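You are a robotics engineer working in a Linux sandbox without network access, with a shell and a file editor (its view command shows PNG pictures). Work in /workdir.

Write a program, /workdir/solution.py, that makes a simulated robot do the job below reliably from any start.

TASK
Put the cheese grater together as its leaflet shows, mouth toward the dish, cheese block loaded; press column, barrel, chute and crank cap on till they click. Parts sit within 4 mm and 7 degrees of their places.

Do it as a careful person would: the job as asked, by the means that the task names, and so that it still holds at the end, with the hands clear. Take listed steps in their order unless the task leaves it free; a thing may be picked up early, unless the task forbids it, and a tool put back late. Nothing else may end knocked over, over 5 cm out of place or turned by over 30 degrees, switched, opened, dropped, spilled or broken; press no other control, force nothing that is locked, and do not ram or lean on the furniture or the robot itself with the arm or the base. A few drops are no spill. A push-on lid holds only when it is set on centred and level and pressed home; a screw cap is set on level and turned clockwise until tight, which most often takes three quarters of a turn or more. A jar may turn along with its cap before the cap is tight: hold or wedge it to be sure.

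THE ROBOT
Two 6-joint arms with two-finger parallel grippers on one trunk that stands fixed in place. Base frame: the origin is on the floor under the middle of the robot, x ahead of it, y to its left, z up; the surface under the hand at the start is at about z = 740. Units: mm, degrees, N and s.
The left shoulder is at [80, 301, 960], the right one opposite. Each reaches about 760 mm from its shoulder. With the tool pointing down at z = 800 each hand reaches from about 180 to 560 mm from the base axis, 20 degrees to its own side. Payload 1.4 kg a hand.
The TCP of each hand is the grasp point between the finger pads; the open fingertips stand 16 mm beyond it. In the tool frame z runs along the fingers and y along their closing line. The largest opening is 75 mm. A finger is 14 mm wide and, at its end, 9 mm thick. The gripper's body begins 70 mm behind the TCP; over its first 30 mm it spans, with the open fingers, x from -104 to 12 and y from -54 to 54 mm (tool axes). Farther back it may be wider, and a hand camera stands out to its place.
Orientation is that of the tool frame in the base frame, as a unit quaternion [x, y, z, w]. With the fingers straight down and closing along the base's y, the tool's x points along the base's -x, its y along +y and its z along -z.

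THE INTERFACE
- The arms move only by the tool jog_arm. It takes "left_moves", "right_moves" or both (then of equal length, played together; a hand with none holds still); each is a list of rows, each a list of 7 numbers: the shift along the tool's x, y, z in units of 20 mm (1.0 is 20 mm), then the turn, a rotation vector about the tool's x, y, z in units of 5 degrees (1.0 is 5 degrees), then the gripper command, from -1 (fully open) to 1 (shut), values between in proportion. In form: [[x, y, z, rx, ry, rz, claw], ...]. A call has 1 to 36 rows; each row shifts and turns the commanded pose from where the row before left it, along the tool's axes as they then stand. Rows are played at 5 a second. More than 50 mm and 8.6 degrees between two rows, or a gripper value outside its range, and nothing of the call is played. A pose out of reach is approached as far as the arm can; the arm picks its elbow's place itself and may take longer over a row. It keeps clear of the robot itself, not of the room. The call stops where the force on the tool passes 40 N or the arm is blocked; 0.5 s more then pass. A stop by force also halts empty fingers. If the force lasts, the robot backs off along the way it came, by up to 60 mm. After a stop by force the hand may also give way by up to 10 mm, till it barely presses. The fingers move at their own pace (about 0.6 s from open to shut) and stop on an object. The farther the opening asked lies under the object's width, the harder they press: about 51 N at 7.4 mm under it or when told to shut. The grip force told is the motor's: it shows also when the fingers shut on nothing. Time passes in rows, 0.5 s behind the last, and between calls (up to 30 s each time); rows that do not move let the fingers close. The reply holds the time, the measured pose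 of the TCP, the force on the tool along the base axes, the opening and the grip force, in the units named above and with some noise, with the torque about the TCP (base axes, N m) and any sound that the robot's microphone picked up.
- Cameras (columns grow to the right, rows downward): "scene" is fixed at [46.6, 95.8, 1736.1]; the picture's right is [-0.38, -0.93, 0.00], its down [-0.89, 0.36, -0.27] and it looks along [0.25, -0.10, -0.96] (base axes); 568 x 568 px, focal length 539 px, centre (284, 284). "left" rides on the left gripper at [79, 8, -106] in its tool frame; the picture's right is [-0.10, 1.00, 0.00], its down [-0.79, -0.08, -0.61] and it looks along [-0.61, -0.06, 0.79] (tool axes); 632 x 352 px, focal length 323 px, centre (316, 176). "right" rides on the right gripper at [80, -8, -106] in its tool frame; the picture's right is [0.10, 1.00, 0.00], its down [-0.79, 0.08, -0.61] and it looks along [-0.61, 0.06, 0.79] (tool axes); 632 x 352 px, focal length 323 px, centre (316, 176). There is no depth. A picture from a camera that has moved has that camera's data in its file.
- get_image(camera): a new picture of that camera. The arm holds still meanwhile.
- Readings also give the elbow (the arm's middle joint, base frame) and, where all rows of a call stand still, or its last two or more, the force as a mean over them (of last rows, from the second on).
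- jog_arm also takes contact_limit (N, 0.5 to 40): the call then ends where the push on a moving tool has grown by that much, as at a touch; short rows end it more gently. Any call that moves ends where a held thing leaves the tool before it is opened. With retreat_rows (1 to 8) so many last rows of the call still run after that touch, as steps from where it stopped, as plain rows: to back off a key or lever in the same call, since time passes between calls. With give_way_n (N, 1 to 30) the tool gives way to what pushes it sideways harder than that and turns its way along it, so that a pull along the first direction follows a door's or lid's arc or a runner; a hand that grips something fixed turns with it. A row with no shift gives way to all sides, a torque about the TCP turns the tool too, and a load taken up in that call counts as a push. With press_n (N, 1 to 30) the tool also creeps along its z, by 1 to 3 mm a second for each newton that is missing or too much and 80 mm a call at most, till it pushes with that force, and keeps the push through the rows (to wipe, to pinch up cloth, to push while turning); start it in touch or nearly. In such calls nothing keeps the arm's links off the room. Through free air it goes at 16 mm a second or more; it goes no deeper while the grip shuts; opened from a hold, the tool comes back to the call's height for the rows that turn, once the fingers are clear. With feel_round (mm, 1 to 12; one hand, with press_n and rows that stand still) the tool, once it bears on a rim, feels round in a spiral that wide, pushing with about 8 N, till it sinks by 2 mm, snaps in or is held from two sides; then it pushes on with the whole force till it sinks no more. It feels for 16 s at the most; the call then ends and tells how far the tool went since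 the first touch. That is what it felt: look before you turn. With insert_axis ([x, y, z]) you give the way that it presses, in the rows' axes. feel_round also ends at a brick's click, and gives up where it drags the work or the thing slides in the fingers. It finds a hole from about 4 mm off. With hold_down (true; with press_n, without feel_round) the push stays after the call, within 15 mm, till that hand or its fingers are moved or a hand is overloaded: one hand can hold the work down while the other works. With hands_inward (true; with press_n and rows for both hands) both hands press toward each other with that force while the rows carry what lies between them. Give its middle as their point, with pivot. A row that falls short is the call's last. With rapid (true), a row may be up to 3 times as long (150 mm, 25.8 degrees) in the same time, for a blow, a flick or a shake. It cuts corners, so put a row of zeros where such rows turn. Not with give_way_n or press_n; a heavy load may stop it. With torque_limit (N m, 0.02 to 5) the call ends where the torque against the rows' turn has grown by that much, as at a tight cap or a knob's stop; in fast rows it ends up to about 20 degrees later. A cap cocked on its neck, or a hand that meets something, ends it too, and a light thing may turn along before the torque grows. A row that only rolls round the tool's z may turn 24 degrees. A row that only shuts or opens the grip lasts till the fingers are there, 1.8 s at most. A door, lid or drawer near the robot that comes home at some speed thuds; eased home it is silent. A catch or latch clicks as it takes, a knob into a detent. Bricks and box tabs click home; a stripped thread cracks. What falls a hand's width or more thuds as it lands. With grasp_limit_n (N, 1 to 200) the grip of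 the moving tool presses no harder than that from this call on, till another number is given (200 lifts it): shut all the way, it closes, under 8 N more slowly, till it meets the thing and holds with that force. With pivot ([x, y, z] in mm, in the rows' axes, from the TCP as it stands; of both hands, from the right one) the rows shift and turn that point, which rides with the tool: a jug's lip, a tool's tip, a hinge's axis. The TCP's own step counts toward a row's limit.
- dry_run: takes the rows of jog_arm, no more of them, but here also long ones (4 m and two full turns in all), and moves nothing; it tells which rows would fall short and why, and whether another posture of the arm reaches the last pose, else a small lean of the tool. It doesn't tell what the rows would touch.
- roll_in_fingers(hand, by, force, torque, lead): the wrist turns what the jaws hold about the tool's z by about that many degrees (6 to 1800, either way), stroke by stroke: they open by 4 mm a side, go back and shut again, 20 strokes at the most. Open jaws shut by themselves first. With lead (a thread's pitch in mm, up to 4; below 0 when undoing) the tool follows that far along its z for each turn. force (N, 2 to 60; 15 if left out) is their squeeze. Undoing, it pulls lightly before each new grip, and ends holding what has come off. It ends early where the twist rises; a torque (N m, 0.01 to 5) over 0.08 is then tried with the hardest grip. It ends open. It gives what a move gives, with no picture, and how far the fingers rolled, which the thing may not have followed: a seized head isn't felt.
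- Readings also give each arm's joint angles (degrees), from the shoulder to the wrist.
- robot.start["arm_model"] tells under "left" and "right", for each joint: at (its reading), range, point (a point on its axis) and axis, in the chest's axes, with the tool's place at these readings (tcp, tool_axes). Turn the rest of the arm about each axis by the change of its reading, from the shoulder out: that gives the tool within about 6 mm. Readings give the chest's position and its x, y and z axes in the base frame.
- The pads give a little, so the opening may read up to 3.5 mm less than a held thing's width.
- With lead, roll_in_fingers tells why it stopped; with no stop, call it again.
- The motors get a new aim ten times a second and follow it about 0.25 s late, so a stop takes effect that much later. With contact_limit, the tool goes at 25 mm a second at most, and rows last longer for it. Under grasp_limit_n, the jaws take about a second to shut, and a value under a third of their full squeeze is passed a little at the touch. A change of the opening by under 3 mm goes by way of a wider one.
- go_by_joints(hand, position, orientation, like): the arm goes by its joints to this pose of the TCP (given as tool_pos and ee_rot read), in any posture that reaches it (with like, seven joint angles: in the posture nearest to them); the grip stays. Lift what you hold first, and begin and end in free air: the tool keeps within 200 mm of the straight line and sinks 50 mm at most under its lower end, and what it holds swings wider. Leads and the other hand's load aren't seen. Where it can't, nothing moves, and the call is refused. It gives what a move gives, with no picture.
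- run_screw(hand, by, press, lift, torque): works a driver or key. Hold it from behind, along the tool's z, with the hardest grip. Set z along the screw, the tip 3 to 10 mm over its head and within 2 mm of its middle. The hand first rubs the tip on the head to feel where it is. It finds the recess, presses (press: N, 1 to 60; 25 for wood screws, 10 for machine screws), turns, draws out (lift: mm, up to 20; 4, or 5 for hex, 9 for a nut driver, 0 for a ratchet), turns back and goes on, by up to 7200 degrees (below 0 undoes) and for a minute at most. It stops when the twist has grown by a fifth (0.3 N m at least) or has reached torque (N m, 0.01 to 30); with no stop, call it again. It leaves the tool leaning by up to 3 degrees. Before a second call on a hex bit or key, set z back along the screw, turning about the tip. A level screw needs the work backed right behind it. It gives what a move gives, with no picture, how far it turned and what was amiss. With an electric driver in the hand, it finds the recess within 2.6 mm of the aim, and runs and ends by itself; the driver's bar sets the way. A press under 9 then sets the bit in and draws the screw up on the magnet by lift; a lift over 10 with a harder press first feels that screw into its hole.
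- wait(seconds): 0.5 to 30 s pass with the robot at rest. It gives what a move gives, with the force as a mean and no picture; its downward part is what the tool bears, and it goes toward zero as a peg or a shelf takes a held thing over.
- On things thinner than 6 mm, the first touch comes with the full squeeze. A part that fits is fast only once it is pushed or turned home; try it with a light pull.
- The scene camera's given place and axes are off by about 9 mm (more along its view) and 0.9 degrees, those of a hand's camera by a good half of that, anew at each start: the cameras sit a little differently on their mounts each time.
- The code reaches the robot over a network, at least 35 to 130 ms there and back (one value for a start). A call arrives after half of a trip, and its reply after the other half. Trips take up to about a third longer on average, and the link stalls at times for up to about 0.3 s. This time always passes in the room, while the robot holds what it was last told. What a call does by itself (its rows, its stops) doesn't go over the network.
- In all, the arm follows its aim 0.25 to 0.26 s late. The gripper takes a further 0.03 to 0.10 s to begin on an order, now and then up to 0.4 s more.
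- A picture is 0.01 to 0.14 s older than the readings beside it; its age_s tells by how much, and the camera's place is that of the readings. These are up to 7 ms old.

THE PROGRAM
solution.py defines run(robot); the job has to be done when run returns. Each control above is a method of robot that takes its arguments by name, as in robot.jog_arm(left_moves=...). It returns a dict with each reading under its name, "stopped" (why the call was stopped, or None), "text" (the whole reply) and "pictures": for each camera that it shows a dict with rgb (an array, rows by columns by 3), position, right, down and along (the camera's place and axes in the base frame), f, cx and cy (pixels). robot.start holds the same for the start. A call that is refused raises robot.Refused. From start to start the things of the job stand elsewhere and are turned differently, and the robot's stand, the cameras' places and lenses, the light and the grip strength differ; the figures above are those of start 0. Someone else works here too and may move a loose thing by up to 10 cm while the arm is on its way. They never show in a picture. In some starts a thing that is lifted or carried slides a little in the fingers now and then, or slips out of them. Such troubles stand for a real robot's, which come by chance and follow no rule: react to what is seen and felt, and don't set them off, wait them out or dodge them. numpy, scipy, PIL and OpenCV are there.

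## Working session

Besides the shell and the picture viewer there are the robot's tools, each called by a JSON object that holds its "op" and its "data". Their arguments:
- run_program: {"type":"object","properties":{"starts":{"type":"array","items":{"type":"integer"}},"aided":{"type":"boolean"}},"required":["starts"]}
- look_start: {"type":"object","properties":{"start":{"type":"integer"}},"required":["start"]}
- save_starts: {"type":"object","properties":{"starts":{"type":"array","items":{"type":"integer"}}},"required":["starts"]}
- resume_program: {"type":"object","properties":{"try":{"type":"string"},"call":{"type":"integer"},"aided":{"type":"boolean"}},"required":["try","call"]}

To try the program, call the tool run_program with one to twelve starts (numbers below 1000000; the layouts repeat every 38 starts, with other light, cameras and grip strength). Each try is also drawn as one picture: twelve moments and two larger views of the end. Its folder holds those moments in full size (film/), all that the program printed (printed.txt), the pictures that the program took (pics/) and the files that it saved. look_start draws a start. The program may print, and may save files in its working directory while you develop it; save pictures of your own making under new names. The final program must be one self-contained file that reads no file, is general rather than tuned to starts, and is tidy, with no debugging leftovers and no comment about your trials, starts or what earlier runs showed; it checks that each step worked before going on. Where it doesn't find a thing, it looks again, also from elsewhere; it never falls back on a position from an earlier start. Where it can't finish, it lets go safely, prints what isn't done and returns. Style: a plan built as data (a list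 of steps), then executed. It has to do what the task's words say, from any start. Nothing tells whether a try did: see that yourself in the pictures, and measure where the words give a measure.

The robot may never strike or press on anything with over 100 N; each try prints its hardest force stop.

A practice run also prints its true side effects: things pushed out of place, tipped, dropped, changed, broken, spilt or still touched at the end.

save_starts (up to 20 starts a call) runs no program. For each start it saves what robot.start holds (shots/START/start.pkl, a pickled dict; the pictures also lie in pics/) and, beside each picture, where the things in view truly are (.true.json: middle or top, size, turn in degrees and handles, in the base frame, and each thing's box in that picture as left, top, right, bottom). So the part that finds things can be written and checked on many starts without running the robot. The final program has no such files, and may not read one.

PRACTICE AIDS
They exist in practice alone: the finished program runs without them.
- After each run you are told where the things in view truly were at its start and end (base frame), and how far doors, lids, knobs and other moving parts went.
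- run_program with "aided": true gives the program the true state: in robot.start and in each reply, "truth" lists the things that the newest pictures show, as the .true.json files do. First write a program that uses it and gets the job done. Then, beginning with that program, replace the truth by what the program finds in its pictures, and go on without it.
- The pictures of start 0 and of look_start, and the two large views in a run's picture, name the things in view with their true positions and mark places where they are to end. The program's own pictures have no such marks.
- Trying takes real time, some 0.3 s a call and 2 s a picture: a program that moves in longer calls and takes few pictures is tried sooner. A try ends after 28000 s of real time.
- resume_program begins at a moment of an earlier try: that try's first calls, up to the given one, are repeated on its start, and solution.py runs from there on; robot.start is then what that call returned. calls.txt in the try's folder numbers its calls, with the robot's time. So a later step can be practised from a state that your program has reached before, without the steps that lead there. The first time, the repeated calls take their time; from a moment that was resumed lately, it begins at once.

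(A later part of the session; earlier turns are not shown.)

View /workdir/runs/019_start0/film.png

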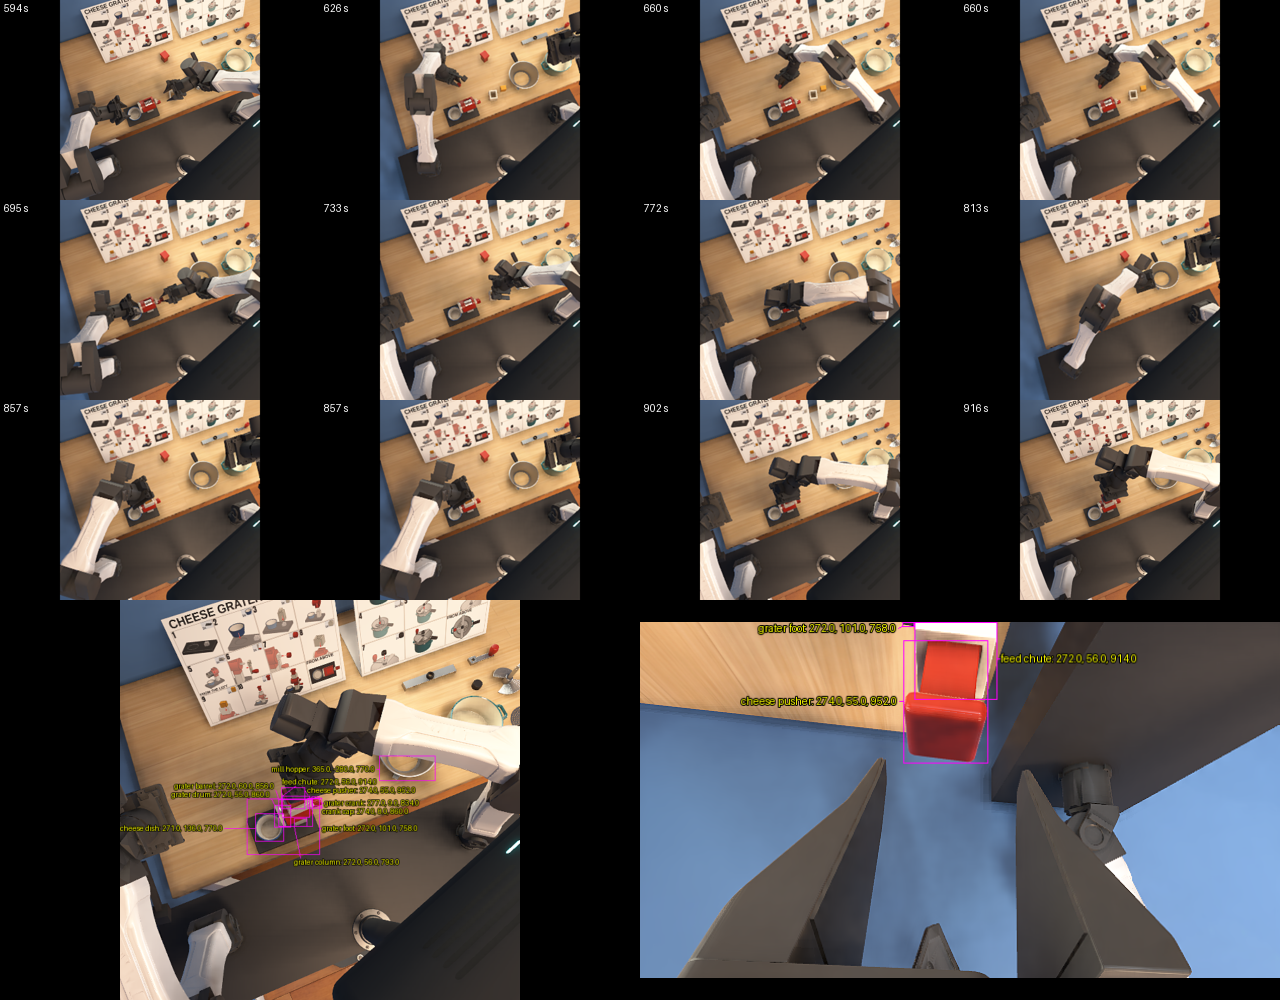

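```bash
cd /workdir && cat src/g_space.py src/d_view.py
```

```text
# ---------------------------------------------------------------- free space
# The arm and the hand are sets of balls (x, y, z, radius).

OPEN = 75.0
LINK_BALLS = {
    1: [(0, 0, z, 48) for z in (60, 130, 200)],
    2: [(0, 0, 0, 62)] + [(-60, 0, z, 44) for z in (20, 70, 120, 170, 220)],
    3: [(0, 0, 0, 48), (0, 0, 40, 42), (0, 0, 74, 42), (-50, 0, 74, 42)],
}
PALM_BALLS = np.array([(x, y, -85, 20) for x in (-89, -60, -31, -3) for y in (-45, -15, 15, 45)]
                      + [(-44, 0, z, 38) for z in (-115, -145)] + [(-84, 0, -120, 22)]
                      + [(x, 0, -113, 15) for x in (10, 35, 60)] + [(85, 0, -114, 25)], float)
FINGER_BALLS = np.array([(x, radius, z, radius)
                         for z, radius, far in ((11.5, 4.5, -7), (5, 4.5, -14), (-2, 4.5, -20), (-10, 5, -25), (-20, 6, -31),
                                                (-31, 8, -38), (-44, 11, -48), (-60, 13, -72))
                         for x in np.linspace(7.5 - radius, far + radius, int((7.5 - far) / radius / 1.6) + 1)])


def finger_balls(gap):
    return np.vstack([(FINGER_BALLS + (0, gap / 2, 0, 0)) * (1, side, 1, 1) for side in (1, -1)])


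def carried(T, balls):
    balls = np.asarray(balls, float)
    centres = apply(T, balls[:, :3])
    return np.concatenate([centres, np.broadcast_to(balls[:, 3:], centres.shape[:-1] + (1,))], -1)


def arm_balls(frames, extra):
    """The balls of the links, of the palm and of what else rides with the tool."""
    links = [carried(frames[link], balls) for link, balls in LINK_BALLS.items()]
    return np.concatenate(links + [carried(frames[-1], np.vstack([PALM_BALLS, extra]))], -2)


class Room:
    """The table and what stands round it. Until they are seen, the wall and the leaflet are taken to be near."""

    def __init__(self):
        self.wall, self.leaflet, self.mill = 420.0, 580.0, -180.0
        self.borders = {BLUE: np.zeros((0, 3)), PALE: np.zeros((0, 3))}

    def study(self, view, camera):
        """Measures where the table's wood meets the blue wall and the white leaflet."""
        colours = np.where(view.blocked | view.silhouette(view.screens), -1, view.colours.astype(int))
        wood = cv2.morphologyEx(np.uint8(colours == WOOD), cv2.MORPH_OPEN, np.ones((9, 9)))
        if camera[2, 3] < TABLE + 250:
            return
        for colour in self.borders:
            _, labels, sizes, _ = cv2.connectedComponentsWithStats(np.uint8(colours == colour))
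            large = np.uint8((sizes[labels, cv2.CC_STAT_AREA] > 5000) & (labels > 0))
            points = on_level(view, camera, np.argwhere(wood & grown(large, 5))[:, ::-1], TABLE)
            x, y, _ = points.T
            chosen = (y > 350) & (x > 250) & (x < 700) if colour == BLUE else (x > 540) & (np.abs(y - 50) < 180)
            self.borders[colour] = np.vstack([self.borders[colour], points[chosen]])
        if len(self.borders[BLUE]) > 300:
            self.wall = np.median(self.borders[BLUE][:, 1])
        if len(self.borders[PALE]) > 600:
            self.leaflet = np.percentile(self.borders[PALE][:, 0], 30)

    def distance(self, points):
        x, y, z = np.moveaxis(points, -1, 0)
        ramp = (self.leaflet - x) * 0.89 + (z - TABLE) * 0.45
        return np.min([self.wall - 6 - y, np.maximum(ramp - 6, z - TABLE - 275), np.maximum(y - self.mill, z - TABLE - 105),
                       np.maximum(x - 172, z - 880), np.hypot(x, y) - 70], 0)


class Space:
    """Tells how far sets of balls keep from the room, from some parts and from other balls."""

    FAR = 30.0

    def __init__(self, room, placed, balls=None):
        self.room, self.balls = room, balls
        self.placed = [(shape, inv(there), apply(there, shape.middle)) for shape, there in placed]

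    def clearance(self, balls, table=True):
        flat = balls.reshape(-1, 4)
        centres, radii = flat[:, :3], flat[:, 3]
        gaps = np.minimum(self.room.distance(centres), centres[:, 2] - TABLE if table else np.inf) - radii
        for shape, into, middle in self.placed:
            near = np.flatnonzero(cdist([middle], centres)[0] < 1.4 * shape.radius + radii + self.FAR)
            gaps[near] = np.minimum(gaps[near], shape.distance(apply(into, centres[near])) - radii[near])
        if self.balls is not None:
            big = self.balls[self.balls[:, 3] > 7]
            gaps = np.minimum(gaps, (cdist(centres, big[:, :3]) - big[:, 3]).min(1) - radii - 12)
        return np.minimum(gaps.reshape(balls.shape[:-1]).min(-1), self.FAR)


def joint_line(a, b, degrees):
    return np.linspace(a, b, int(np.abs((b - a) * (1.5, 1.5, 1.2, 0.8, 0.6, 0.5)).max() / degrees) + 2)


def find_route(clearance, start, goal, rng):
    """Joint angles to pass through, found by growing a tree from either end; `clearance` rates arrays of them."""
    ends = clearance(np.array([start, goal]))

    def free(a, b):
        line = joint_line(a, b, 1.5)
        wanted = [end - 2 + 2.5 * np.abs(line - q).max(1) for end, q in zip(ends, (start, goal))]
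        return np.all(clearance(line) > np.minimum(np.min(wanted, 0), 18))

    trees, route = [[[start]], [[goal]]], [start, goal] if free(start, goal) else None
    for attempt in range(900):
        if route:
            break
        aim = start + (goal - start) * rng.uniform(-0.1, 1.1) + rng.normal(size=6) * (10 + attempt / 15) * (0.6, 1, 1, 1, 1, 1)
        aim = np.clip(aim - (0, 10, 0, 0, 0, 0), LOWEST + (5, 5, 30, 5, 15, 5), HIGHEST - (5, 5, 5, 5, 15, 5))
        reached = []
        for tree in trees:
            branch = min(tree, key=lambda branch: norm(branch[-1] - aim))
            near = branch[-1] + (aim - branch[-1]) * min(1, 12 / norm(aim - branch[-1]))
            if free(branch[-1], near):
                reached += [branch + [aim]] * int(free(near, aim))
                tree.append(branch + [aim if reached and reached[-1][0] is branch[0] else near])
        if len(reached) == 2:
            route = reached[0] + reached[1][-2::-1]
    if route is None:
        return None
    route = [q for a, b in zip(route, route[1:]) for q in np.linspace(a, b, 5)[:-1]] + [goal]
    for _ in range(60):
        i, j = sorted(rng.integers(len(route), size=2))
        if j > i + 1 and free(route[i], route[j]):
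            del route[i + 1:j]
    return route
# ---------------------------------------------------------------- pictures

OPPONENT = np.array([[0.33, 0.34, 0.33], [0.7, 0.0, -0.7], [0.6, -1.0, 0.4]], np.float32)


def grown(mask, pixels):
    return cv2.dilate(mask, cv2.getStructuringElement(cv2.MORPH_ELLIPSE, (2 * pixels + 1,) * 2))


class View:
    """One picture, its edge strengths, and what stands between the camera and the scene."""

    def __init__(self, rgb, f, centre):
        self.rgb, self.f, self.centre = np.ascontiguousarray(rgb), f, np.asarray(centre, float)
        self.size = np.array(rgb.shape[1::-1])
        smooth = cv2.GaussianBlur(self.rgb.astype(np.float32), (0, 0), 0.7)
        colour = smooth @ OPPONENT.T
        dx, dy = (cv2.Scharr(colour, cv2.CV_32F, *order) / 32 for order in ((1, 0), (0, 1)))
        light = cv2.GaussianBlur(smooth.max(2), (0, 0), 3) + 40
        self.tensor = np.dstack([(dx * dx).sum(2), (dx * dy).sum(2), (dy * dy).sum(2)]) / light[..., None] ** 2
        self.blocked = np.pad(np.zeros(self.size[::-1] - 2, np.uint8), 1, constant_values=1)
        self.colours, self.screens = self.sort_colours(np.log(smooth + 8)), []

    @staticmethod
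    def sort_colours(logs):
        """Each pixel's colour, judged against the table's wood."""
        tints = np.dstack([logs[..., 0] - logs[..., 1], logs[..., 1] - logs[..., 2], logs[..., 1]])
        wood, some = np.array([0.25, 0.30, 4.9]), tints[::4, ::4].reshape(-1, 3)
        for width in (0.13, 0.09):
            alike = some[np.all(np.abs(some - wood) < (width, width, 0.8), 1)]
            if len(alike) > 400:
                wood = np.median(alike, 0)
        red, yellow, light = np.moveaxis(tints - wood, -1, 0)
        warmth = red + yellow
        tests = [red - 0.6 * yellow > 0.27, yellow > 0.22, warmth < -0.64,
                 (light < -0.9) | (light < -0.42) & (warmth < -0.22), warmth < -0.16]
        return np.select(tests, [RED, YELLOW, BLUE, DARK, PALE], WOOD).astype(np.uint8)

    def shrunk(self, times):
        def shrink(image):
            return cv2.resize(image, None, fx=1 / times, fy=1 / times, interpolation=cv2.INTER_AREA)
        small = View(shrink(self.rgb), self.f / times, (self.centre + 0.5) / times - 0.5)
        small.blocked = shrink(self.blocked * 255)
        return small

    def silhouette(self, placed):
        mask = np.zeros_like(self.blocked)
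        for shape, seen_at in placed:
            for corners, _ in shape.solids:
                points = apply(seen_at, corners)
                pixels = np.rint(self.project(points[points[:, 2] > 10])).astype(np.int32)
                if len(pixels) > 2:
                    cv2.fillConvexPoly(mask, cv2.convexHull(pixels), 1)
        return mask

    @staticmethod
    def at(image, pixels):
        u, v = (np.clip(pixels[..., k] + 0.5, 0, image.shape[1 - k] - 1).astype(np.intp) for k in (0, 1))
        return image[v, u]

    def block_fingers(self, tool_at, gap):
        """Leaves out the hand's own fingers and body."""
        outline = np.vstack([[[12, 26, -70], [9, 23, -60]], FINGER_BACK[::-1], FINGER_TIP[::-1], FINGER_EDGE, [[-95, 0, -70]]])
        plate = np.array([[12, 66, -70], [-104, 66, -70], [-104, -66, -70], [12, -66, -70]])
        for points in (*both_fingers(outline, gap), plate):
            cv2.fillPoly(self.blocked, [np.rint(self.project(apply(tool_at, points))).astype(np.int32)], 1)
        self.blocked = grown(self.blocked, 4)

    def project(self, points):
        scale = self.f / np.maximum(points[..., 2], 1.0)
        return np.stack([points[..., 0] * scale + self.centre[0], points[..., 1] * scale + self.centre[1]], -1)

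    def ray(self, pixels):
        flat = (np.asarray(pixels, float) - self.centre) / self.f
        return np.concatenate([flat, np.ones(flat.shape[:-1] + (1,))], -1)

    def free(self, pixels):
        return self.at(self.blocked, pixels) == 0

    def edginess(self, points, sighting):
        """How many of a sighting's edges lie on edges of the picture, for each set of places of its points."""
        pixels = self.project(points)
        strength = self.strength(pixels, sighting.normals) ** 2
        return (strength / (strength + 0.03 ** 2) * self.free(pixels)) @ np.where(sighting.outline, 1.0, 0.5)

    def strength(self, pixels, normals):
        """How sharply the colour changes along the normals, less the change across them."""
        at = pixels.astype(np.float32)
        g = cv2.remap(self.tensor, at[..., 0], at[..., 1], cv2.INTER_LINEAR)
        nx, ny = normals[..., 0], normals[..., 1]
        along = g[..., 0] * nx * nx + 2 * g[..., 1] * nx * ny + g[..., 2] * ny * ny
        return np.sqrt(np.maximum(along - 2.5 * (g[..., 0] + g[..., 2] - along), 0))


class Screen:
    """The balls of the other arm, in a camera's frame: they hide what lies behind them."""

    def __init__(self, balls):
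        balls = balls[(balls[:, 3] > 0) & (balls[:, 2] > 0.5 * balls[:, 3] + 15)]
        self.centres, self.radii = balls[:, :3], 1.15 * balls[:, 3]
        self.solids = [(c + r * unit(np.cross(c, spokes(10))), None) for c, r in zip(self.centres, self.radii)]

    def hides(self, _eye, points):
        along = unit(points) @ self.centres.T
        return np.any((along < norm(points, axis=1)[:, None]) & (np.sum(self.centres ** 2, 1) - along ** 2 < self.radii ** 2), 1)


class Sighting:
    """The edges of one shape in one picture, each with the picture's edges that lie near it."""

    def __init__(self, view, shape, seen_at, others=(), reach=6, most=400, whole=False):
        self.view = view
        eye = inv(seen_at)[:3, 3]
        points, tangents, outward, facing, outline = shape.edges(eye)
        there = apply(seen_at, points)
        pixels = view.project(there)
        along = view.project(there + tangents @ seen_at[:3, :3].T) - pixels
        index = np.flatnonzero(facing & (there[:, 2] > 20) & (norm(along, axis=1) * there[:, 2] > 0.3 * view.f))
        index = index[~shape.hides(eye, points[index] + outward[index])]
        possible = max(len(index), 1)
        index = index[whole | view.free(pixels[index])]
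        for other, other_at in others:
            back = inv(other_at)
            index = index[~other.hides(back[:3, 3], apply(back, there[index] + outward[index] @ seen_at[:3, :3].T))]
        self.share = len(index) / possible
        index = index[::len(index) // most + 1]
        self.points, self.outline = points[index], outline[index]
        self.origins = pixels[index]
        self.normals = unit(along[index]) @ np.array([[0, 1], [-1, 0]])
        self.offsets = self.peaks = np.zeros((len(index), 1))
        if len(index) and reach:
            self.search(reach)

    def search(self, reach):
        steps = np.arange(-reach - 1, reach + 1.01, 0.75)
        pixels = self.origins[:, None] + steps[:, None] * self.normals[:, None]
        s = self.view.strength(pixels, self.normals[:, None])
        low, mid, high = s[:, :-2], s[:, 1:-1], s[:, 2:]
        peak = (mid > low) & (mid >= high) & self.view.free(pixels[:, 1:-1])
        self.offsets = steps[1:-1] + 0.375 * np.clip((high - low) / np.maximum(2 * mid - low - high, 1e-9), -1, 1)
        self.peaks = peak * mid ** 2 / (mid ** 2 + 0.022 ** 2)

    def misses(self, seen_at):
        there = apply(seen_at, self.points)
        return there, self.offsets - np.sum((self.view.project(there) - self.origins) * self.normals, 1)[:, None]

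    def equations(self, seen_at, blur):
        """Per edge point: the rate of its picture place by a step of the shape, its miss, and its weight."""
        there, miss = self.misses(seen_at)
        likely = self.peaks * np.exp(-0.5 * (miss / blur) ** 2)
        total = likely.sum(1)
        weight = np.where(self.outline, 1.0, 0.6) * total / (total + 0.25)
        flat = there[:, :2] / there[:, 2:]
        push = np.c_[self.normals, -np.sum(self.normals * flat, 1)] * self.view.f / there[:, 2:] @ seen_at[:3, :3]
        return np.c_[push, np.radians(np.cross(self.points, push))], (likely * miss).sum(1) / (total + 1e-9), weight

    def support(self, seen_at):
        """The share of the visible edges that the picture bears out."""
        if not len(self.points):
            return 0.0
        hit = (self.peaks * np.exp(-0.5 * (self.misses(seen_at)[1] / 1.1) ** 2)).max(1)
        return np.average(hit, weights=np.where(self.outline, 1.0, 0.4))


class Match:
    """A shape's pose in a picture, fitted to the edges from a first guess."""

    STAGES = ((6, 2.5), (4, 1.3), (3, 0.8))

    def __init__(self, view, shape, expected, doubt, guess, others):
        self.seen_at, prior = guess, inv(doubt)
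        for reach, blur in self.STAGES:
            self.sighting = Sighting(view, shape, self.seen_at, others, reach)
            for _ in range(4):
                rates, miss, weight = self.sighting.equations(self.seen_at, blur)
                weighted = rates.T * weight / (3 * blur ** 2)
                self.information, self.pull = weighted @ rates, weighted @ miss
                off = to_step(inv(expected) @ self.seen_at)
                step = np.linalg.solve(prior + self.information, self.pull - prior @ off)
                self.seen_at = self.seen_at @ from_step(step)
                self.pull = self.pull - self.information @ step
        self.count = len(self.sighting.points)
        self.support = self.sighting.support(self.seen_at)
        self.surprise = off @ prior @ off
        self.merit = self.count * (self.support - 0.3) - self.surprise

    def evidence(self):
        """Information and pull, less what the shape's own small errors leave open."""
        ray = inv(self.seen_at)[:3, 3]
        errors = block_diag(0.12 ** 2 * np.eye(3) + 0.004 ** 2 * np.outer(ray, ray), 0.15 ** 2 * np.eye(3))
        damping = inv(np.eye(6) + self.information @ errors)
        return damping @ self.information, damping @ self.pull


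def guesses(view, shape, expected, doubt, others, count=3):
    """The poses that the edges favour, on a grid along the directions of most doubt, each with its merit."""
    sighting = Sighting(view, shape, expected, others, reach=0, most=90)
    if len(sighting.points) < 10:
        return []
    root = np.linalg.cholesky(doubt)
    _, spreads, axes = np.linalg.svd(sighting.equations(expected, 1.0)[0] @ root / np.sqrt(len(sighting.points)), False)
    spacing = max(1.5, (np.prod(6 * spreads[:4] + 1) / 6000) ** (1 / 3))
    ranges = [np.arange(-(3 * s // spacing), 3 * s // spacing + 1) * spacing / s for s in spreads[:4] + 1e-9]
    sigmas = grid(*ranges)
    sigmas = sigmas[norm(sigmas, axis=1) < 3.5]
    poses = expected @ from_step(sigmas @ axes[:4] @ root.T)
    merits = view.edginess(apply(poses, sighting.points), sighting) - 0.5 * np.sum(sigmas ** 2, 1)
    found = []
    while len(found) < count and merits.max() > -np.inf:
        best = merits.argmax()
        found.append((merits[best], poses[best]))
        merits[norm((sigmas - sigmas[best]) * spreads[:4], axis=1) < 4] = -np.inf
    return found


def best_match(view, shape, expected, doubt, others):
    found = guesses(view, shape, expected, doubt, others)
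    matches = [Match(view, shape, expected, doubt, guess, others) for merit, guess in found if merit >= 0.8 * found[0][0]]
    return max(matches, key=lambda match: match.merit, default=None)


def colours_fit(view, part, seen_at, others):
    """The shares of the part's own colours inside its outline, of its main colour round it, and of wood round it."""
    inside = view.silhouette([(part.shape, seen_at)])
    free = (view.blocked == 0) & (view.silhouette(others) == 0)
    within = view.colours[free & (grown(1 - inside, 2) == 0)]
    around = view.colours[free & (grown(inside, 6) > grown(inside, 2))]
    if min(len(within), len(around)) < 20:
        return 1.0, 0.0, 1.0
    return np.isin(within, part.colours).mean(), np.mean(around == part.colours[0]), np.mean(around == WOOD)


def on_level(view, camera, pixels, height):
    """Where the rays through these pixels meet a level plane."""
    rays = view.ray(pixels) @ camera[:3, :3].T
    return camera[:3, 3] + rays * (height - camera[2, 3]) / np.minimum(rays[:, 2:], -1e-3)


def candidates(view, camera, part, rest, others, allowed):
    """Poses on the table, best first, where the part's mark has its colour and its edges are borne out."""
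    mark, radius, seen = apply(rest, part.mark[:3]), part.mark[3], inv(camera)
    scale = view.f / max(camera[2, 3] - TABLE, 140)
    times = int(np.clip(np.rint(part.shape.radius * scale / 36), 1, 3))
    small = view.shrunk(times)
    coloured = (view.colours == part.colours[0]) & (view.silhouette(others) == 0) & (view.blocked == 0)
    pixels = grid(*(np.arange(0, size, 1.5 * times) for size in view.size))
    pixels = pixels[view.at(cv2.blur(coloured.astype(np.float32), (int(3 * radius * scale) + 3,) * 2), pixels) > 0.12]
    spots = on_level(view, camera, pixels, TABLE + mark[2])
    ring = apply(spin(Z, np.arange(0, 360, 30)), X)
    spots = spots[allowed(spots)]
    spots = spots[view.at(coloured, view.project(apply(seen, spots[:, None] + radius * ring))).mean(1) > 0.55]
    around = view.project(apply(seen, spots[:, None] - Z * mark[2] + (part.shape.radius + 6) * ring))
    spots = spots[(view.at(view.colours, around) == WOOD).mean(1) > 0.35]
    found = []
    while len(spots):
        near = norm(spots - spots[0], axis=1) < 50 * times
        group, spots, tries = spots[near], spots[~near], []
        middle = group.mean(0)
        for yaw in np.arange(0, part.period if rest is HERE else 360, 7.5):
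            there = pose(middle) @ spin(Z, yaw) @ pose(-mark) @ rest
            sighting = Sighting(small, part.shape, seen @ there, reach=0, most=60, whole=True)
            places = apply(seen @ there, sighting.points) + ((group - middle) @ seen[:3, :3].T)[:, None]
            merits = small.edginess(places, sighting) / (len(sighting.points) + 1)
            tries.append((merits.max(), pose(group[merits.argmax()] - middle) @ there))
        found += sorted(tries, key=lambda entry: -entry[0])[:4]
    return [there for merit, there in sorted(found, key=lambda entry: -entry[0])[:7] if merit > 0.35]
```

```bash
cd /workdir && cat src/a_geometry.py src/b_shape.py dev/fake.py dev/base.py
```

```text
# ---------------------------------------------------------------- poses
# A pose is a 4 x 4 matrix; a step is a shift (mm) and a rotation vector (degrees).

X, Y, Z = np.eye(3)
HERE = np.eye(4)
DOWN = np.diag([-1.0, 1.0, -1.0, 1.0])
TABLE = 740.0


def unit(v):
    v = np.asarray(v, float)
    return v / np.maximum(norm(v, axis=-1, keepdims=True), 1e-12)


def pose(position=(0, 0, 0), rotation=np.eye(3)):
    T = np.zeros(np.broadcast_shapes(np.shape(position)[:-1], np.shape(rotation)[:-2]) + (4, 4))
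    T[..., :3, :3], T[..., :3, 3], T[..., 3, 3] = rotation, position, 1
    return T


def turning(vectors):
    matrices = Rotation.from_rotvec(np.radians(vectors).reshape(-1, 3)).as_matrix()
    return matrices.reshape(np.shape(vectors)[:-1] + (3, 3))


def shift(x=0.0, y=0.0, z=0.0):
    return pose(np.stack(np.broadcast_arrays(x, y, z), -1))


def spin(axis, degrees):
    return pose(rotation=turning(np.multiply.outer(degrees, axis)))


def apply(T, points):
    if np.ndim(points) == 1:
        return T[..., :3, :3] @ points + T[..., :3, 3]
    return points @ np.swapaxes(T[..., :3, :3], -1, -2) + T[..., None, :3, 3]


def from_step(step):
    step = np.asarray(step, float)
    return pose(step[..., :3], turning(step[..., 3:]))


def to_step(T):
    return np.r_[T[:3, 3], np.degrees(Rotation.from_matrix(T[:3, :3]).as_rotvec())]


def apart(A, B):
    """Distance and angle between poses."""
    cosine = (np.sum(A[..., :3, :3] * B[..., :3, :3], (-1, -2)) - 1) / 2
    return norm(A[..., :3, 3] - B[..., :3, 3], axis=-1), np.degrees(np.arccos(np.clip(cosine, -1, 1)))


def adjoint(T):
    """Carries a small step from a frame into the frame in which that one has pose T."""
    R, p = T[:3, :3], T[:3, 3]
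    A = np.zeros((6, 6))
    A[:3, :3] = A[3:, 3:] = R
    A[:3, 3:] = np.radians(np.cross(p, R.T).T)
    return A


def standing(x, y, yaw):
    return shift(x, y, TABLE) @ spin(Z, yaw)


def yaw_of(T):
    return np.degrees(np.arctan2(T[..., 1, 0], T[..., 0, 0]))


def spokes(count):
    return apply(spin(Z, np.arange(count) * 360 / count), X)


def grid(*axes):
    return np.stack(np.meshgrid(*axes, indexing="ij"), -1).reshape(-1, len(axes))


# ---------------------------------------------------------------- the arms' linkage

SIDES = {"left": 1, "right": -1}
LOWEST = np.array([-148.0, -88, 2, -88, 2, -118])
HIGHEST = np.array([173.0, 118, 175, 88, 178, 118])
UPPER_ARM, FOREARM, WRIST, HAND = np.array([[0, 0, 264], [-60, 0, 245], [0, 0, 74], [44, 0, 166.3]])


def shoulder(side):
    return np.array([60.0, 300.0 * side, 960.0])


def joint_axes(side):
    return np.array([-side * Z, Y, Y, Y, -side * X, -side * Z])


def linkage(side, q):
    """The frames of the six joints and of the TCP at these joint angles."""
    T, frames = HERE, []
    angles = np.moveaxis(q - np.array([0, 0, 0, 0, 90, 0]), -1, 0)
    for link, axis, angle in zip((shoulder(side), 20 * X, UPPER_ARM, FOREARM, WRIST, 0 * X), joint_axes(side), angles):
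        T = T @ pose(link, turning(np.multiply.outer(angle, axis)))
        frames.append(T)
    return frames + [T @ pose(HAND)]


def joints_for(side, T):
    """The joint angles that put the TCP at T; not a number where it is out of reach."""
    wrist = apply(T, -HAND) - shoulder(side)
    swing = np.arctan2(wrist[..., 1], wrist[..., 0])
    M = turning(np.multiply.outer(-np.degrees(swing), Z)) @ T[..., :3, :3]
    lean = np.arcsin(np.clip(-M[..., 1, 2], -1, 1))
    pitch = (np.arctan2(M[..., 0, 2], M[..., 2, 2]) + 1) % (2 * np.pi) - 1
    roll = np.arctan2(M[..., 1, 0], M[..., 1, 1])
    out = norm(wrist[..., :2], axis=-1) - 20 - WRIST[2] * np.sin(pitch)
    up = wrist[..., 2] - WRIST[2] * np.cos(pitch)
    a, b = norm(UPPER_ARM), norm(FOREARM)
    cosine = (out ** 2 + up ** 2 - a * a - b * b) / (2 * a * b)
    bend = np.arccos(np.where(np.abs(cosine) < 1, cosine, np.nan))
    lift = np.arctan2(out, up) - np.arctan2(b * np.sin(bend), a + b * cosine)
    elbow = bend - np.arctan2(FOREARM[0], FOREARM[2])
    angles = [-side * swing, lift, elbow, pitch - lift - elbow, np.pi / 2 - side * lean, -side * roll]
    return np.degrees(np.stack(angles, -1))


def leeway(q):
    """Degrees left to the nearest joint stop, or to an arm that is stretched or a wrist that is lined up."""
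    room = np.minimum(q - LOWEST - [0, 0, 24, 0, 8, 0], HIGHEST - q - [0, 0, 0, 0, 8, 0])
    return np.nan_to_num(room.min(-1), nan=-99)
# ---------------------------------------------------------------- shapes

class Shape:
    """A rigid thing as a camera sees it: solids that hide, and edges that show."""

    SPACING = 2.0

    def __init__(self):
        self.solids = []
        self.creases = []
        self.cones = []
        self.blocks = []

    def crease(self, points, tangents, normal_a, normal_b, bevel):
        """A rounded convex edge between two faces; with a bevel of 0, any sharp edge."""
        points = np.asarray(points, float)
        t, a, b = (np.broadcast_to(unit(v), points.shape) for v in (tangents, normal_a, normal_b))
        centres = points - bevel * (a + b) / (1 + np.sum(a * b, 1, keepdims=True))
        self.creases.append(np.c_[centres, t, a, b, np.full(len(points), bevel)])

    def line(self, p, q, normal_a, normal_b, bevel):
        length = norm(q - p)
        count = max(1, int((length - 2 * bevel) / self.SPACING - 0.37))
        shares = 0.5 + (np.arange(count) - (count - 1) / 2) * min(self.SPACING / length, 1 / count)
        self.crease(p + shares[:, None] * (q - p), q - p, normal_a, normal_b, bevel)

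    def prism(self, levels, at=HERE, bevel=0.6, hole=None, stands=False, rims=None):
        """A solid with rectangular sections (half x, half y, z), and a straight hole (half x, half y)."""
        signs = np.array([[1, -1], [1, 1], [-1, 1], [-1, -1]])
        loops = [apply(at, np.c_[signs * (hx, hy), np.full(4, z)]) for hx, hy, z in levels]
        up = at[:3, 2]
        sides = [[unit(np.cross(low[(k + 1) % 4] - low[k], high[k] - low[k])) for k in range(4)]
                 for low, high in zip(loops, loops[1:])]
        faces = [[-up] * 4] + sides + [[up] * 4]
        for i, loop in enumerate(loops):
            for k in range(4):
                if i == 0 and stands:
                    self.line(loop[k], loop[(k + 1) % 4], up, faces[1][k], 0.0)
                elif rims is None or i in rims:
                    self.line(loop[k], loop[(k + 1) % 4], faces[i][k], faces[i + 1][k], bevel)
                if i < len(sides) and norm(loops[i + 1][k] - loop[k]) > 4:
                    self.line(loop[k], loops[i + 1][k], sides[i][k - 1], sides[i][k], bevel)
        holes = []
        if hole:
            bottom, top = levels[0][2], levels[-1][2]
            rim = apply(at, np.c_[signs * hole, np.full(4, top)])
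            for k in range(4):
                self.line(rim[k], rim[(k + 1) % 4], up, -unit(np.cross(rim[(k + 1) % 4] - rim[k], up)), bevel)
            holes = [apply(at, [[*(s * hole), z] for s in signs for z in (bottom - 1, top + 1)])]
        self.solid(np.vstack(loops), holes)
        self.block(at, np.max(levels, 0)[:2], [level[2] for level in levels])

    def lathe(self, profile, at=HERE, bevel=0.6, rims=None, bore=None, smooth=None):
        """A turned solid. Its profile (radius, z) runs outward, up, and in again; a bore is a convex profile."""
        profile = np.array(profile, float)
        steps = unit(np.diff(profile, axis=0))
        normals = np.c_[steps[:, 1], -steps[:, 0]]
        for i in range(1, len(profile) - 1) if rims is None else rims:
            radius, z = profile[i]
            count = max(8, int(2 * np.pi * radius / self.SPACING + 0.37))
            angles = np.arange(count) * 2 * np.pi / count
            out = np.c_[np.cos(angles), np.sin(angles), np.zeros(count)] @ at[:3, :3].T
            a, b = (out * n[0] + at[:3, 2] * n[1] for n in normals[i - 1:i + 1])
            convex = steps[i - 1, 0] * steps[i, 1] - steps[i - 1, 1] * steps[i, 0] > 0
            self.crease(apply(at, Z * z) + radius * out, np.cross(at[:3, 2], out), a, b, bevel * convex)
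        for i in range(len(steps)) if smooth is None else smooth:
            if steps[i, 1] > 0.5:
                count = max(1, int((profile[i + 1, 1] - profile[i, 1]) / self.SPACING - 0.37))
                for share in (np.arange(count) + 0.5) / count:
                    radius, z = profile[i] + share * (profile[i + 1] - profile[i])
                    self.cones.append(np.r_[apply(at, Z * z), at[:3, 2], radius, normals[i]])
        self.solid(self.swept(profile, at), [self.swept(np.array(bore, float), at, 1.01)] if bore else [])
        self.block(at, np.max(profile, 0)[:1], profile[:, 1])

    @staticmethod
    def swept(profile, at, scale=1.0):
        angles = np.arange(20) * np.pi / 10
        return apply(at, [[scale * r * np.cos(a), scale * r * np.sin(a), z] for r, z in profile for a in angles])

    def solid(self, corners, holes=()):
        planes = [np.unique(ConvexHull(c).equations.round(5), axis=0) for c in (corners, *holes)]
        self.solids.append((corners[ConvexHull(corners).vertices], planes))

    def block(self, at, widths, heights):
        """A box (two half widths) or a cylinder (a radius) to keep clear of."""
        self.blocks.append((inv(at @ shift(z=(min(heights) + max(heights)) / 2)), np.r_[widths, np.ptp(heights) / 2]))

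    def distance(self, points):
        nearest = np.full(points.shape[:-1], np.inf)
        for into, half in self.blocks:
            x, y, z = np.moveaxis(np.abs(apply(into, points)), -1, 0)
            beyond = np.stack([x, y, z] if len(half) == 3 else [np.hypot(x, y), z], -1) - half
            nearest = np.minimum(nearest, norm(np.maximum(beyond, 0), axis=-1) + np.minimum(beyond.max(-1), 0))
        return nearest

    def done(self):
        self.creases = np.vstack(self.creases)
        self.cones = np.array(self.cones).reshape(-1, 9)
        self.corners = np.vstack([corners for corners, _ in self.solids])
        self.middle = (self.corners.min(0) + self.corners.max(0)) / 2
        self.radius = norm(self.corners - self.middle, axis=1).max()
        self.balls = np.c_[self.creases[::5, :3], np.zeros(len(self.creases[::5]))]
        return self

    def resting(self, turn):
        """The pose in which it lies on a level face, turned like this, with its middle over the origin."""
        corners = apply(turn, self.corners)
        return pose(-np.r_[apply(turn, self.middle)[:2], corners[:, 2].min()]) @ turn

    def edges(self, eye):
        """Points, tangents and steps off the surface of the edges seen from `eye`; which face it; which are outlines."""
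        c, t, a, b, bevel = np.split(self.creases, [3, 6, 9, 12], axis=1)
        ray = unit(eye - c)
        front_a, front_b = np.sum(a * ray, 1) > 0, np.sum(b * ray, 1) > 0
        outline = front_a != front_b
        across = unit(np.cross(t, ray))
        across *= np.sign(np.sum(across * (a + b), 1, keepdims=True))
        normal = np.where(outline[:, None], across, unit(a + b))
        found = [(c + bevel * normal, t, normal * (0.5 + 0.45 * bevel), front_a | front_b, outline)]
        centre, axis, radius, slope = np.split(self.cones, [3, 6, 7], axis=1)
        along = np.sum((eye - centre) * axis, 1, keepdims=True)
        out = eye - centre - along * axis
        reach = np.maximum(norm(out, axis=1, keepdims=True), 1e-6)
        cosine = (radius - along * slope[:, 1:] / slope[:, :1]) / reach
        shows = np.abs(cosine[:, 0]) < 0.98
        cosine = np.clip(cosine, -1, 1)
        for side in (1, -1):
            spoke = (cosine * out + side * np.sqrt(1 - cosine ** 2) * np.cross(axis, out)) / reach
            found.append((centre + radius * spoke, slope[:, :1] * axis - slope[:, 1:] * spoke,
                          0.5 * (slope[:, :1] * spoke + slope[:, 1:] * axis), shows, np.ones(len(centre), bool)))
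        return [np.concatenate(column) for column in zip(*found)]

    def hides(self, eye, points, swell=0.0):
        """Which points lie behind this shape, seen from `eye`."""
        rays = points - eye
        hidden = np.zeros(len(points), bool)
        near = norm(np.cross(unit(rays), self.middle - eye), axis=1) < self.radius + swell
        if not near.any():
            return hidden
        rays = rays[near]
        thin = 0.3 / norm(rays, axis=1)
        for _, (outer, *holes) in self.solids:
            enter, leave = self.crossing(outer, eye, rays, swell)
            enter, leave = np.maximum(enter, 0), np.minimum(leave, 1)
            length = leave - enter
            for hole in holes:
                first, last = self.crossing(hole, eye, rays, -swell)
                length = length - np.maximum(0, np.minimum(last, leave) - np.maximum(first, enter))
            hidden[near] |= length > thin
        return hidden

    @staticmethod
    def crossing(planes, eye, rays, swell):
        rate = rays @ planes[:, :3].T
        rate[rate == 0] = 1e-9
        share = (swell - planes[:, 3] - planes[:, :3] @ eye) / rate
        return np.where(rate < 0, share, -np.inf).max(1), np.where(rate > 0, share, np.inf).min(1)
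# smoke test: kinematic fake robot, truth-seeded belief
import sys,os,pickle,json,time; sys.path.insert(0,'/workdir'); os.makedirs('/tmp/fk',exist_ok=True); os.chdir('/tmp/fk')
from solution import *
import solution
def true_pose(t): return standing(t['centre'][0],t['centre'][1],t['yaw'])
def layout(s):
    d=[t for c in ('scene','left','right') for t in json.load(open(f'/workdir/shots/{s}/pics/000_{c}.true.json'))['things']]
    T={solution._NAMES.get(t['name'],t['name']):true_pose(t) for t in d}; T['hopper']=T['mill hopper']@shift(-35); room=Room()
    room.wall=T['hopper'][1,3]+708; room.leaflet=T['hopper'][0,3]+35+230; room.mill=T['hopper'][1,3]-80
    return {n:T[n] for n in LOOKS},room
class Fake:
    Refused=RuntimeError
    def __init__(s,k):
        s.start=pickle.load(open(f'/workdir/shots/{k}/start.pkl','rb')); s.r={k:v for k,v in s.start.items()}; s.r['text']=''; s.r['stopped']=None; s.width={}; s.cmd={}; s.want=0
    def jog_arm(s,**kw):
        for h in SIDES:
            if h+'_moves' in kw:
                T=pose(s.r[h+'_tool_pos'],Rotation.from_quat(s.r[h+'_ee_rot']).as_matrix()); assert 0<len(kw[h+'_moves'])<=36
                q=joints_for(SIDES[h],T); C=s.cmd.get(h,T); H=np.array([.1,.2,.12,.7,.5,.6])
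                for row in kw[h+'_moves']:
                    st=np.array(row[:6])*Driver.ROW; assert norm(st[:3])<=50 and norm(st[3:])<=8.6,st
                    C=C@from_step(st); c=joints_for(SIDES[h],C); q=np.clip(q,c-H,c+H)
                s.cmd[h]=C; T=linkage(SIDES[h],q)[-1]; s.r[h+'_joint angles']=list(np.insert(q,2,0).round(1))
                if row[6]<1: s.width[h]=0
                s.r[h+'_tool_pos']=list(T[:3,3].round(1)); s.r[h+'_ee_rot']=list(Rotation.from_matrix(T[:3,:3]).as_quat().round(3)); s.r[h+'_finger_gap']=max((1-row[6])*37.5,s.want*(row[6]==1))
        return s.r
    def get_image(s,camera): return s.r
def seeded(k):
    f=Fitter(Counting(Fake(k))); T,f.room=layout(k)
    for n,p in f.parts.items(): p.lay(T[n],1,1)
    f.surveyed=True; pl=[T[n][:2,3] for n in T if n!='hopper']; f.span=np.min(pl,0),np.max(pl,0)
    f.look=lambda hand,seek=():{n:None for n in f.parts}
    seize=f.seize
    def p2(part,move): f.robot.r.want=move.width; seize(part,move)
    f.seize=p2; f.view=None; f.scene.square_scores=lambda *a:1.0*(np.abs(ROLLS-1)<.5)
    return f
if __name__=='__main__':
    f=Fitter(Counting(Fake(0))); t=time.time(); f.look=lambda *a:{}; f.sweep(lambda:False,0); print('sweep',time.time()-t); f.find_fingers(f.hands[0]); Cell.look(f,f.hands[0])
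    for k in (0,):
        f=seeded(k)
        for seat in PLAN: t=time.time(); f.fit(seat); f.parts[seat.part].put(f.parts[seat.base],seat.at,spread(1,1,1,1,1,1)); print(seat.part,time.time()-t)
    del f.look,f.seize,f.scene.square_scores; CHECKPOINT(f,'x'); g=RESTORE(None,base64.b64encode(open('ck_x.bin','rb').read())); print(g.parts['column'].world(),os.path.getsize('ck_x.bin'))
import sys, pickle, json, time, glob, os
import numpy as np, cv2
from numpy.linalg import inv, norm
from scipy.spatial import ConvexHull
from scipy.linalg import block_diag
from scipy.spatial.distance import cdist
from dataclasses import dataclass
from scipy.spatial.transform import Rotation
np.set_printoptions(precision=2, suppress=True, linewidth=200)
for f in sorted(glob.glob('/workdir/src/[a-y]_*.py')):
    exec(compile(open(f).read(),f,'exec'))
def cam_of(p):
    U,_,V=np.linalg.svd(np.array([p['right'],p['down'],p['along']]).T); return pose(p['position'],U@V)
def true_pose(t): return standing(t['centre'][0],t['centre'][1],t['yaw'])
def draw(view,sights,ats,scale=3,im=None):
    if im is None: im=cv2.resize(view.rgb[:,:,::-1],None,fx=scale,fy=scale,interpolation=cv2.INTER_CUBIC)
    for s,at in zip(sights,ats):
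        if not len(s.points): continue
        w=s.equations(at,1.0)[2]
        for p,wi,o in zip(view.project(apply(at,s.points)),w,s.outline):
            q=(p+0.5)*scale-0.5
            cv2.circle(im,(int(q[0]*16),int(q[1]*16)),16,(0,255,0) if wi>0.3 else (255,0,255),-1,cv2.LINE_AA,4)
    return im
NAMES={'grater foot':'foot','cheese dish':'dish','grater column':'column','grater barrel':'barrel','grater drum':'drum','grater crank':'crank','crank cap':'cap','feed chute':'chute','cheese block':'cheese','cheese pusher':'pusher'}
def read_pose(r,h): return pose(r[h+'_tool_pos'],Rotation.from_quat(r[h+'_ee_rot']).as_matrix())
def view_of(p): return View(p['rgb'],p['f'],(p['cx']-.5,p['cy']-.5))
DBG=[]
def DEBUG(*a): DBG.append(a)
def wrap(d,p=360.): return (d+p/2)%p-p/2
def layout(s):
    d=[t for c in ('scene','left','right') for t in json.load(open(f'/workdir/shots/{s}/pics/000_{c}.true.json'))['things']]
    T={NAMES.get(t['name'],t['name']):true_pose(t) for t in d}; T['hopper']=T['mill hopper']@shift(-35); room=Room()
    room.wall=T['hopper'][1,3]+708; room.leaflet=T['hopper'][0,3]+35+230; room.mill=T['hopper'][1,3]-80
    return {n:T[n] for n in LOOKS},room
```

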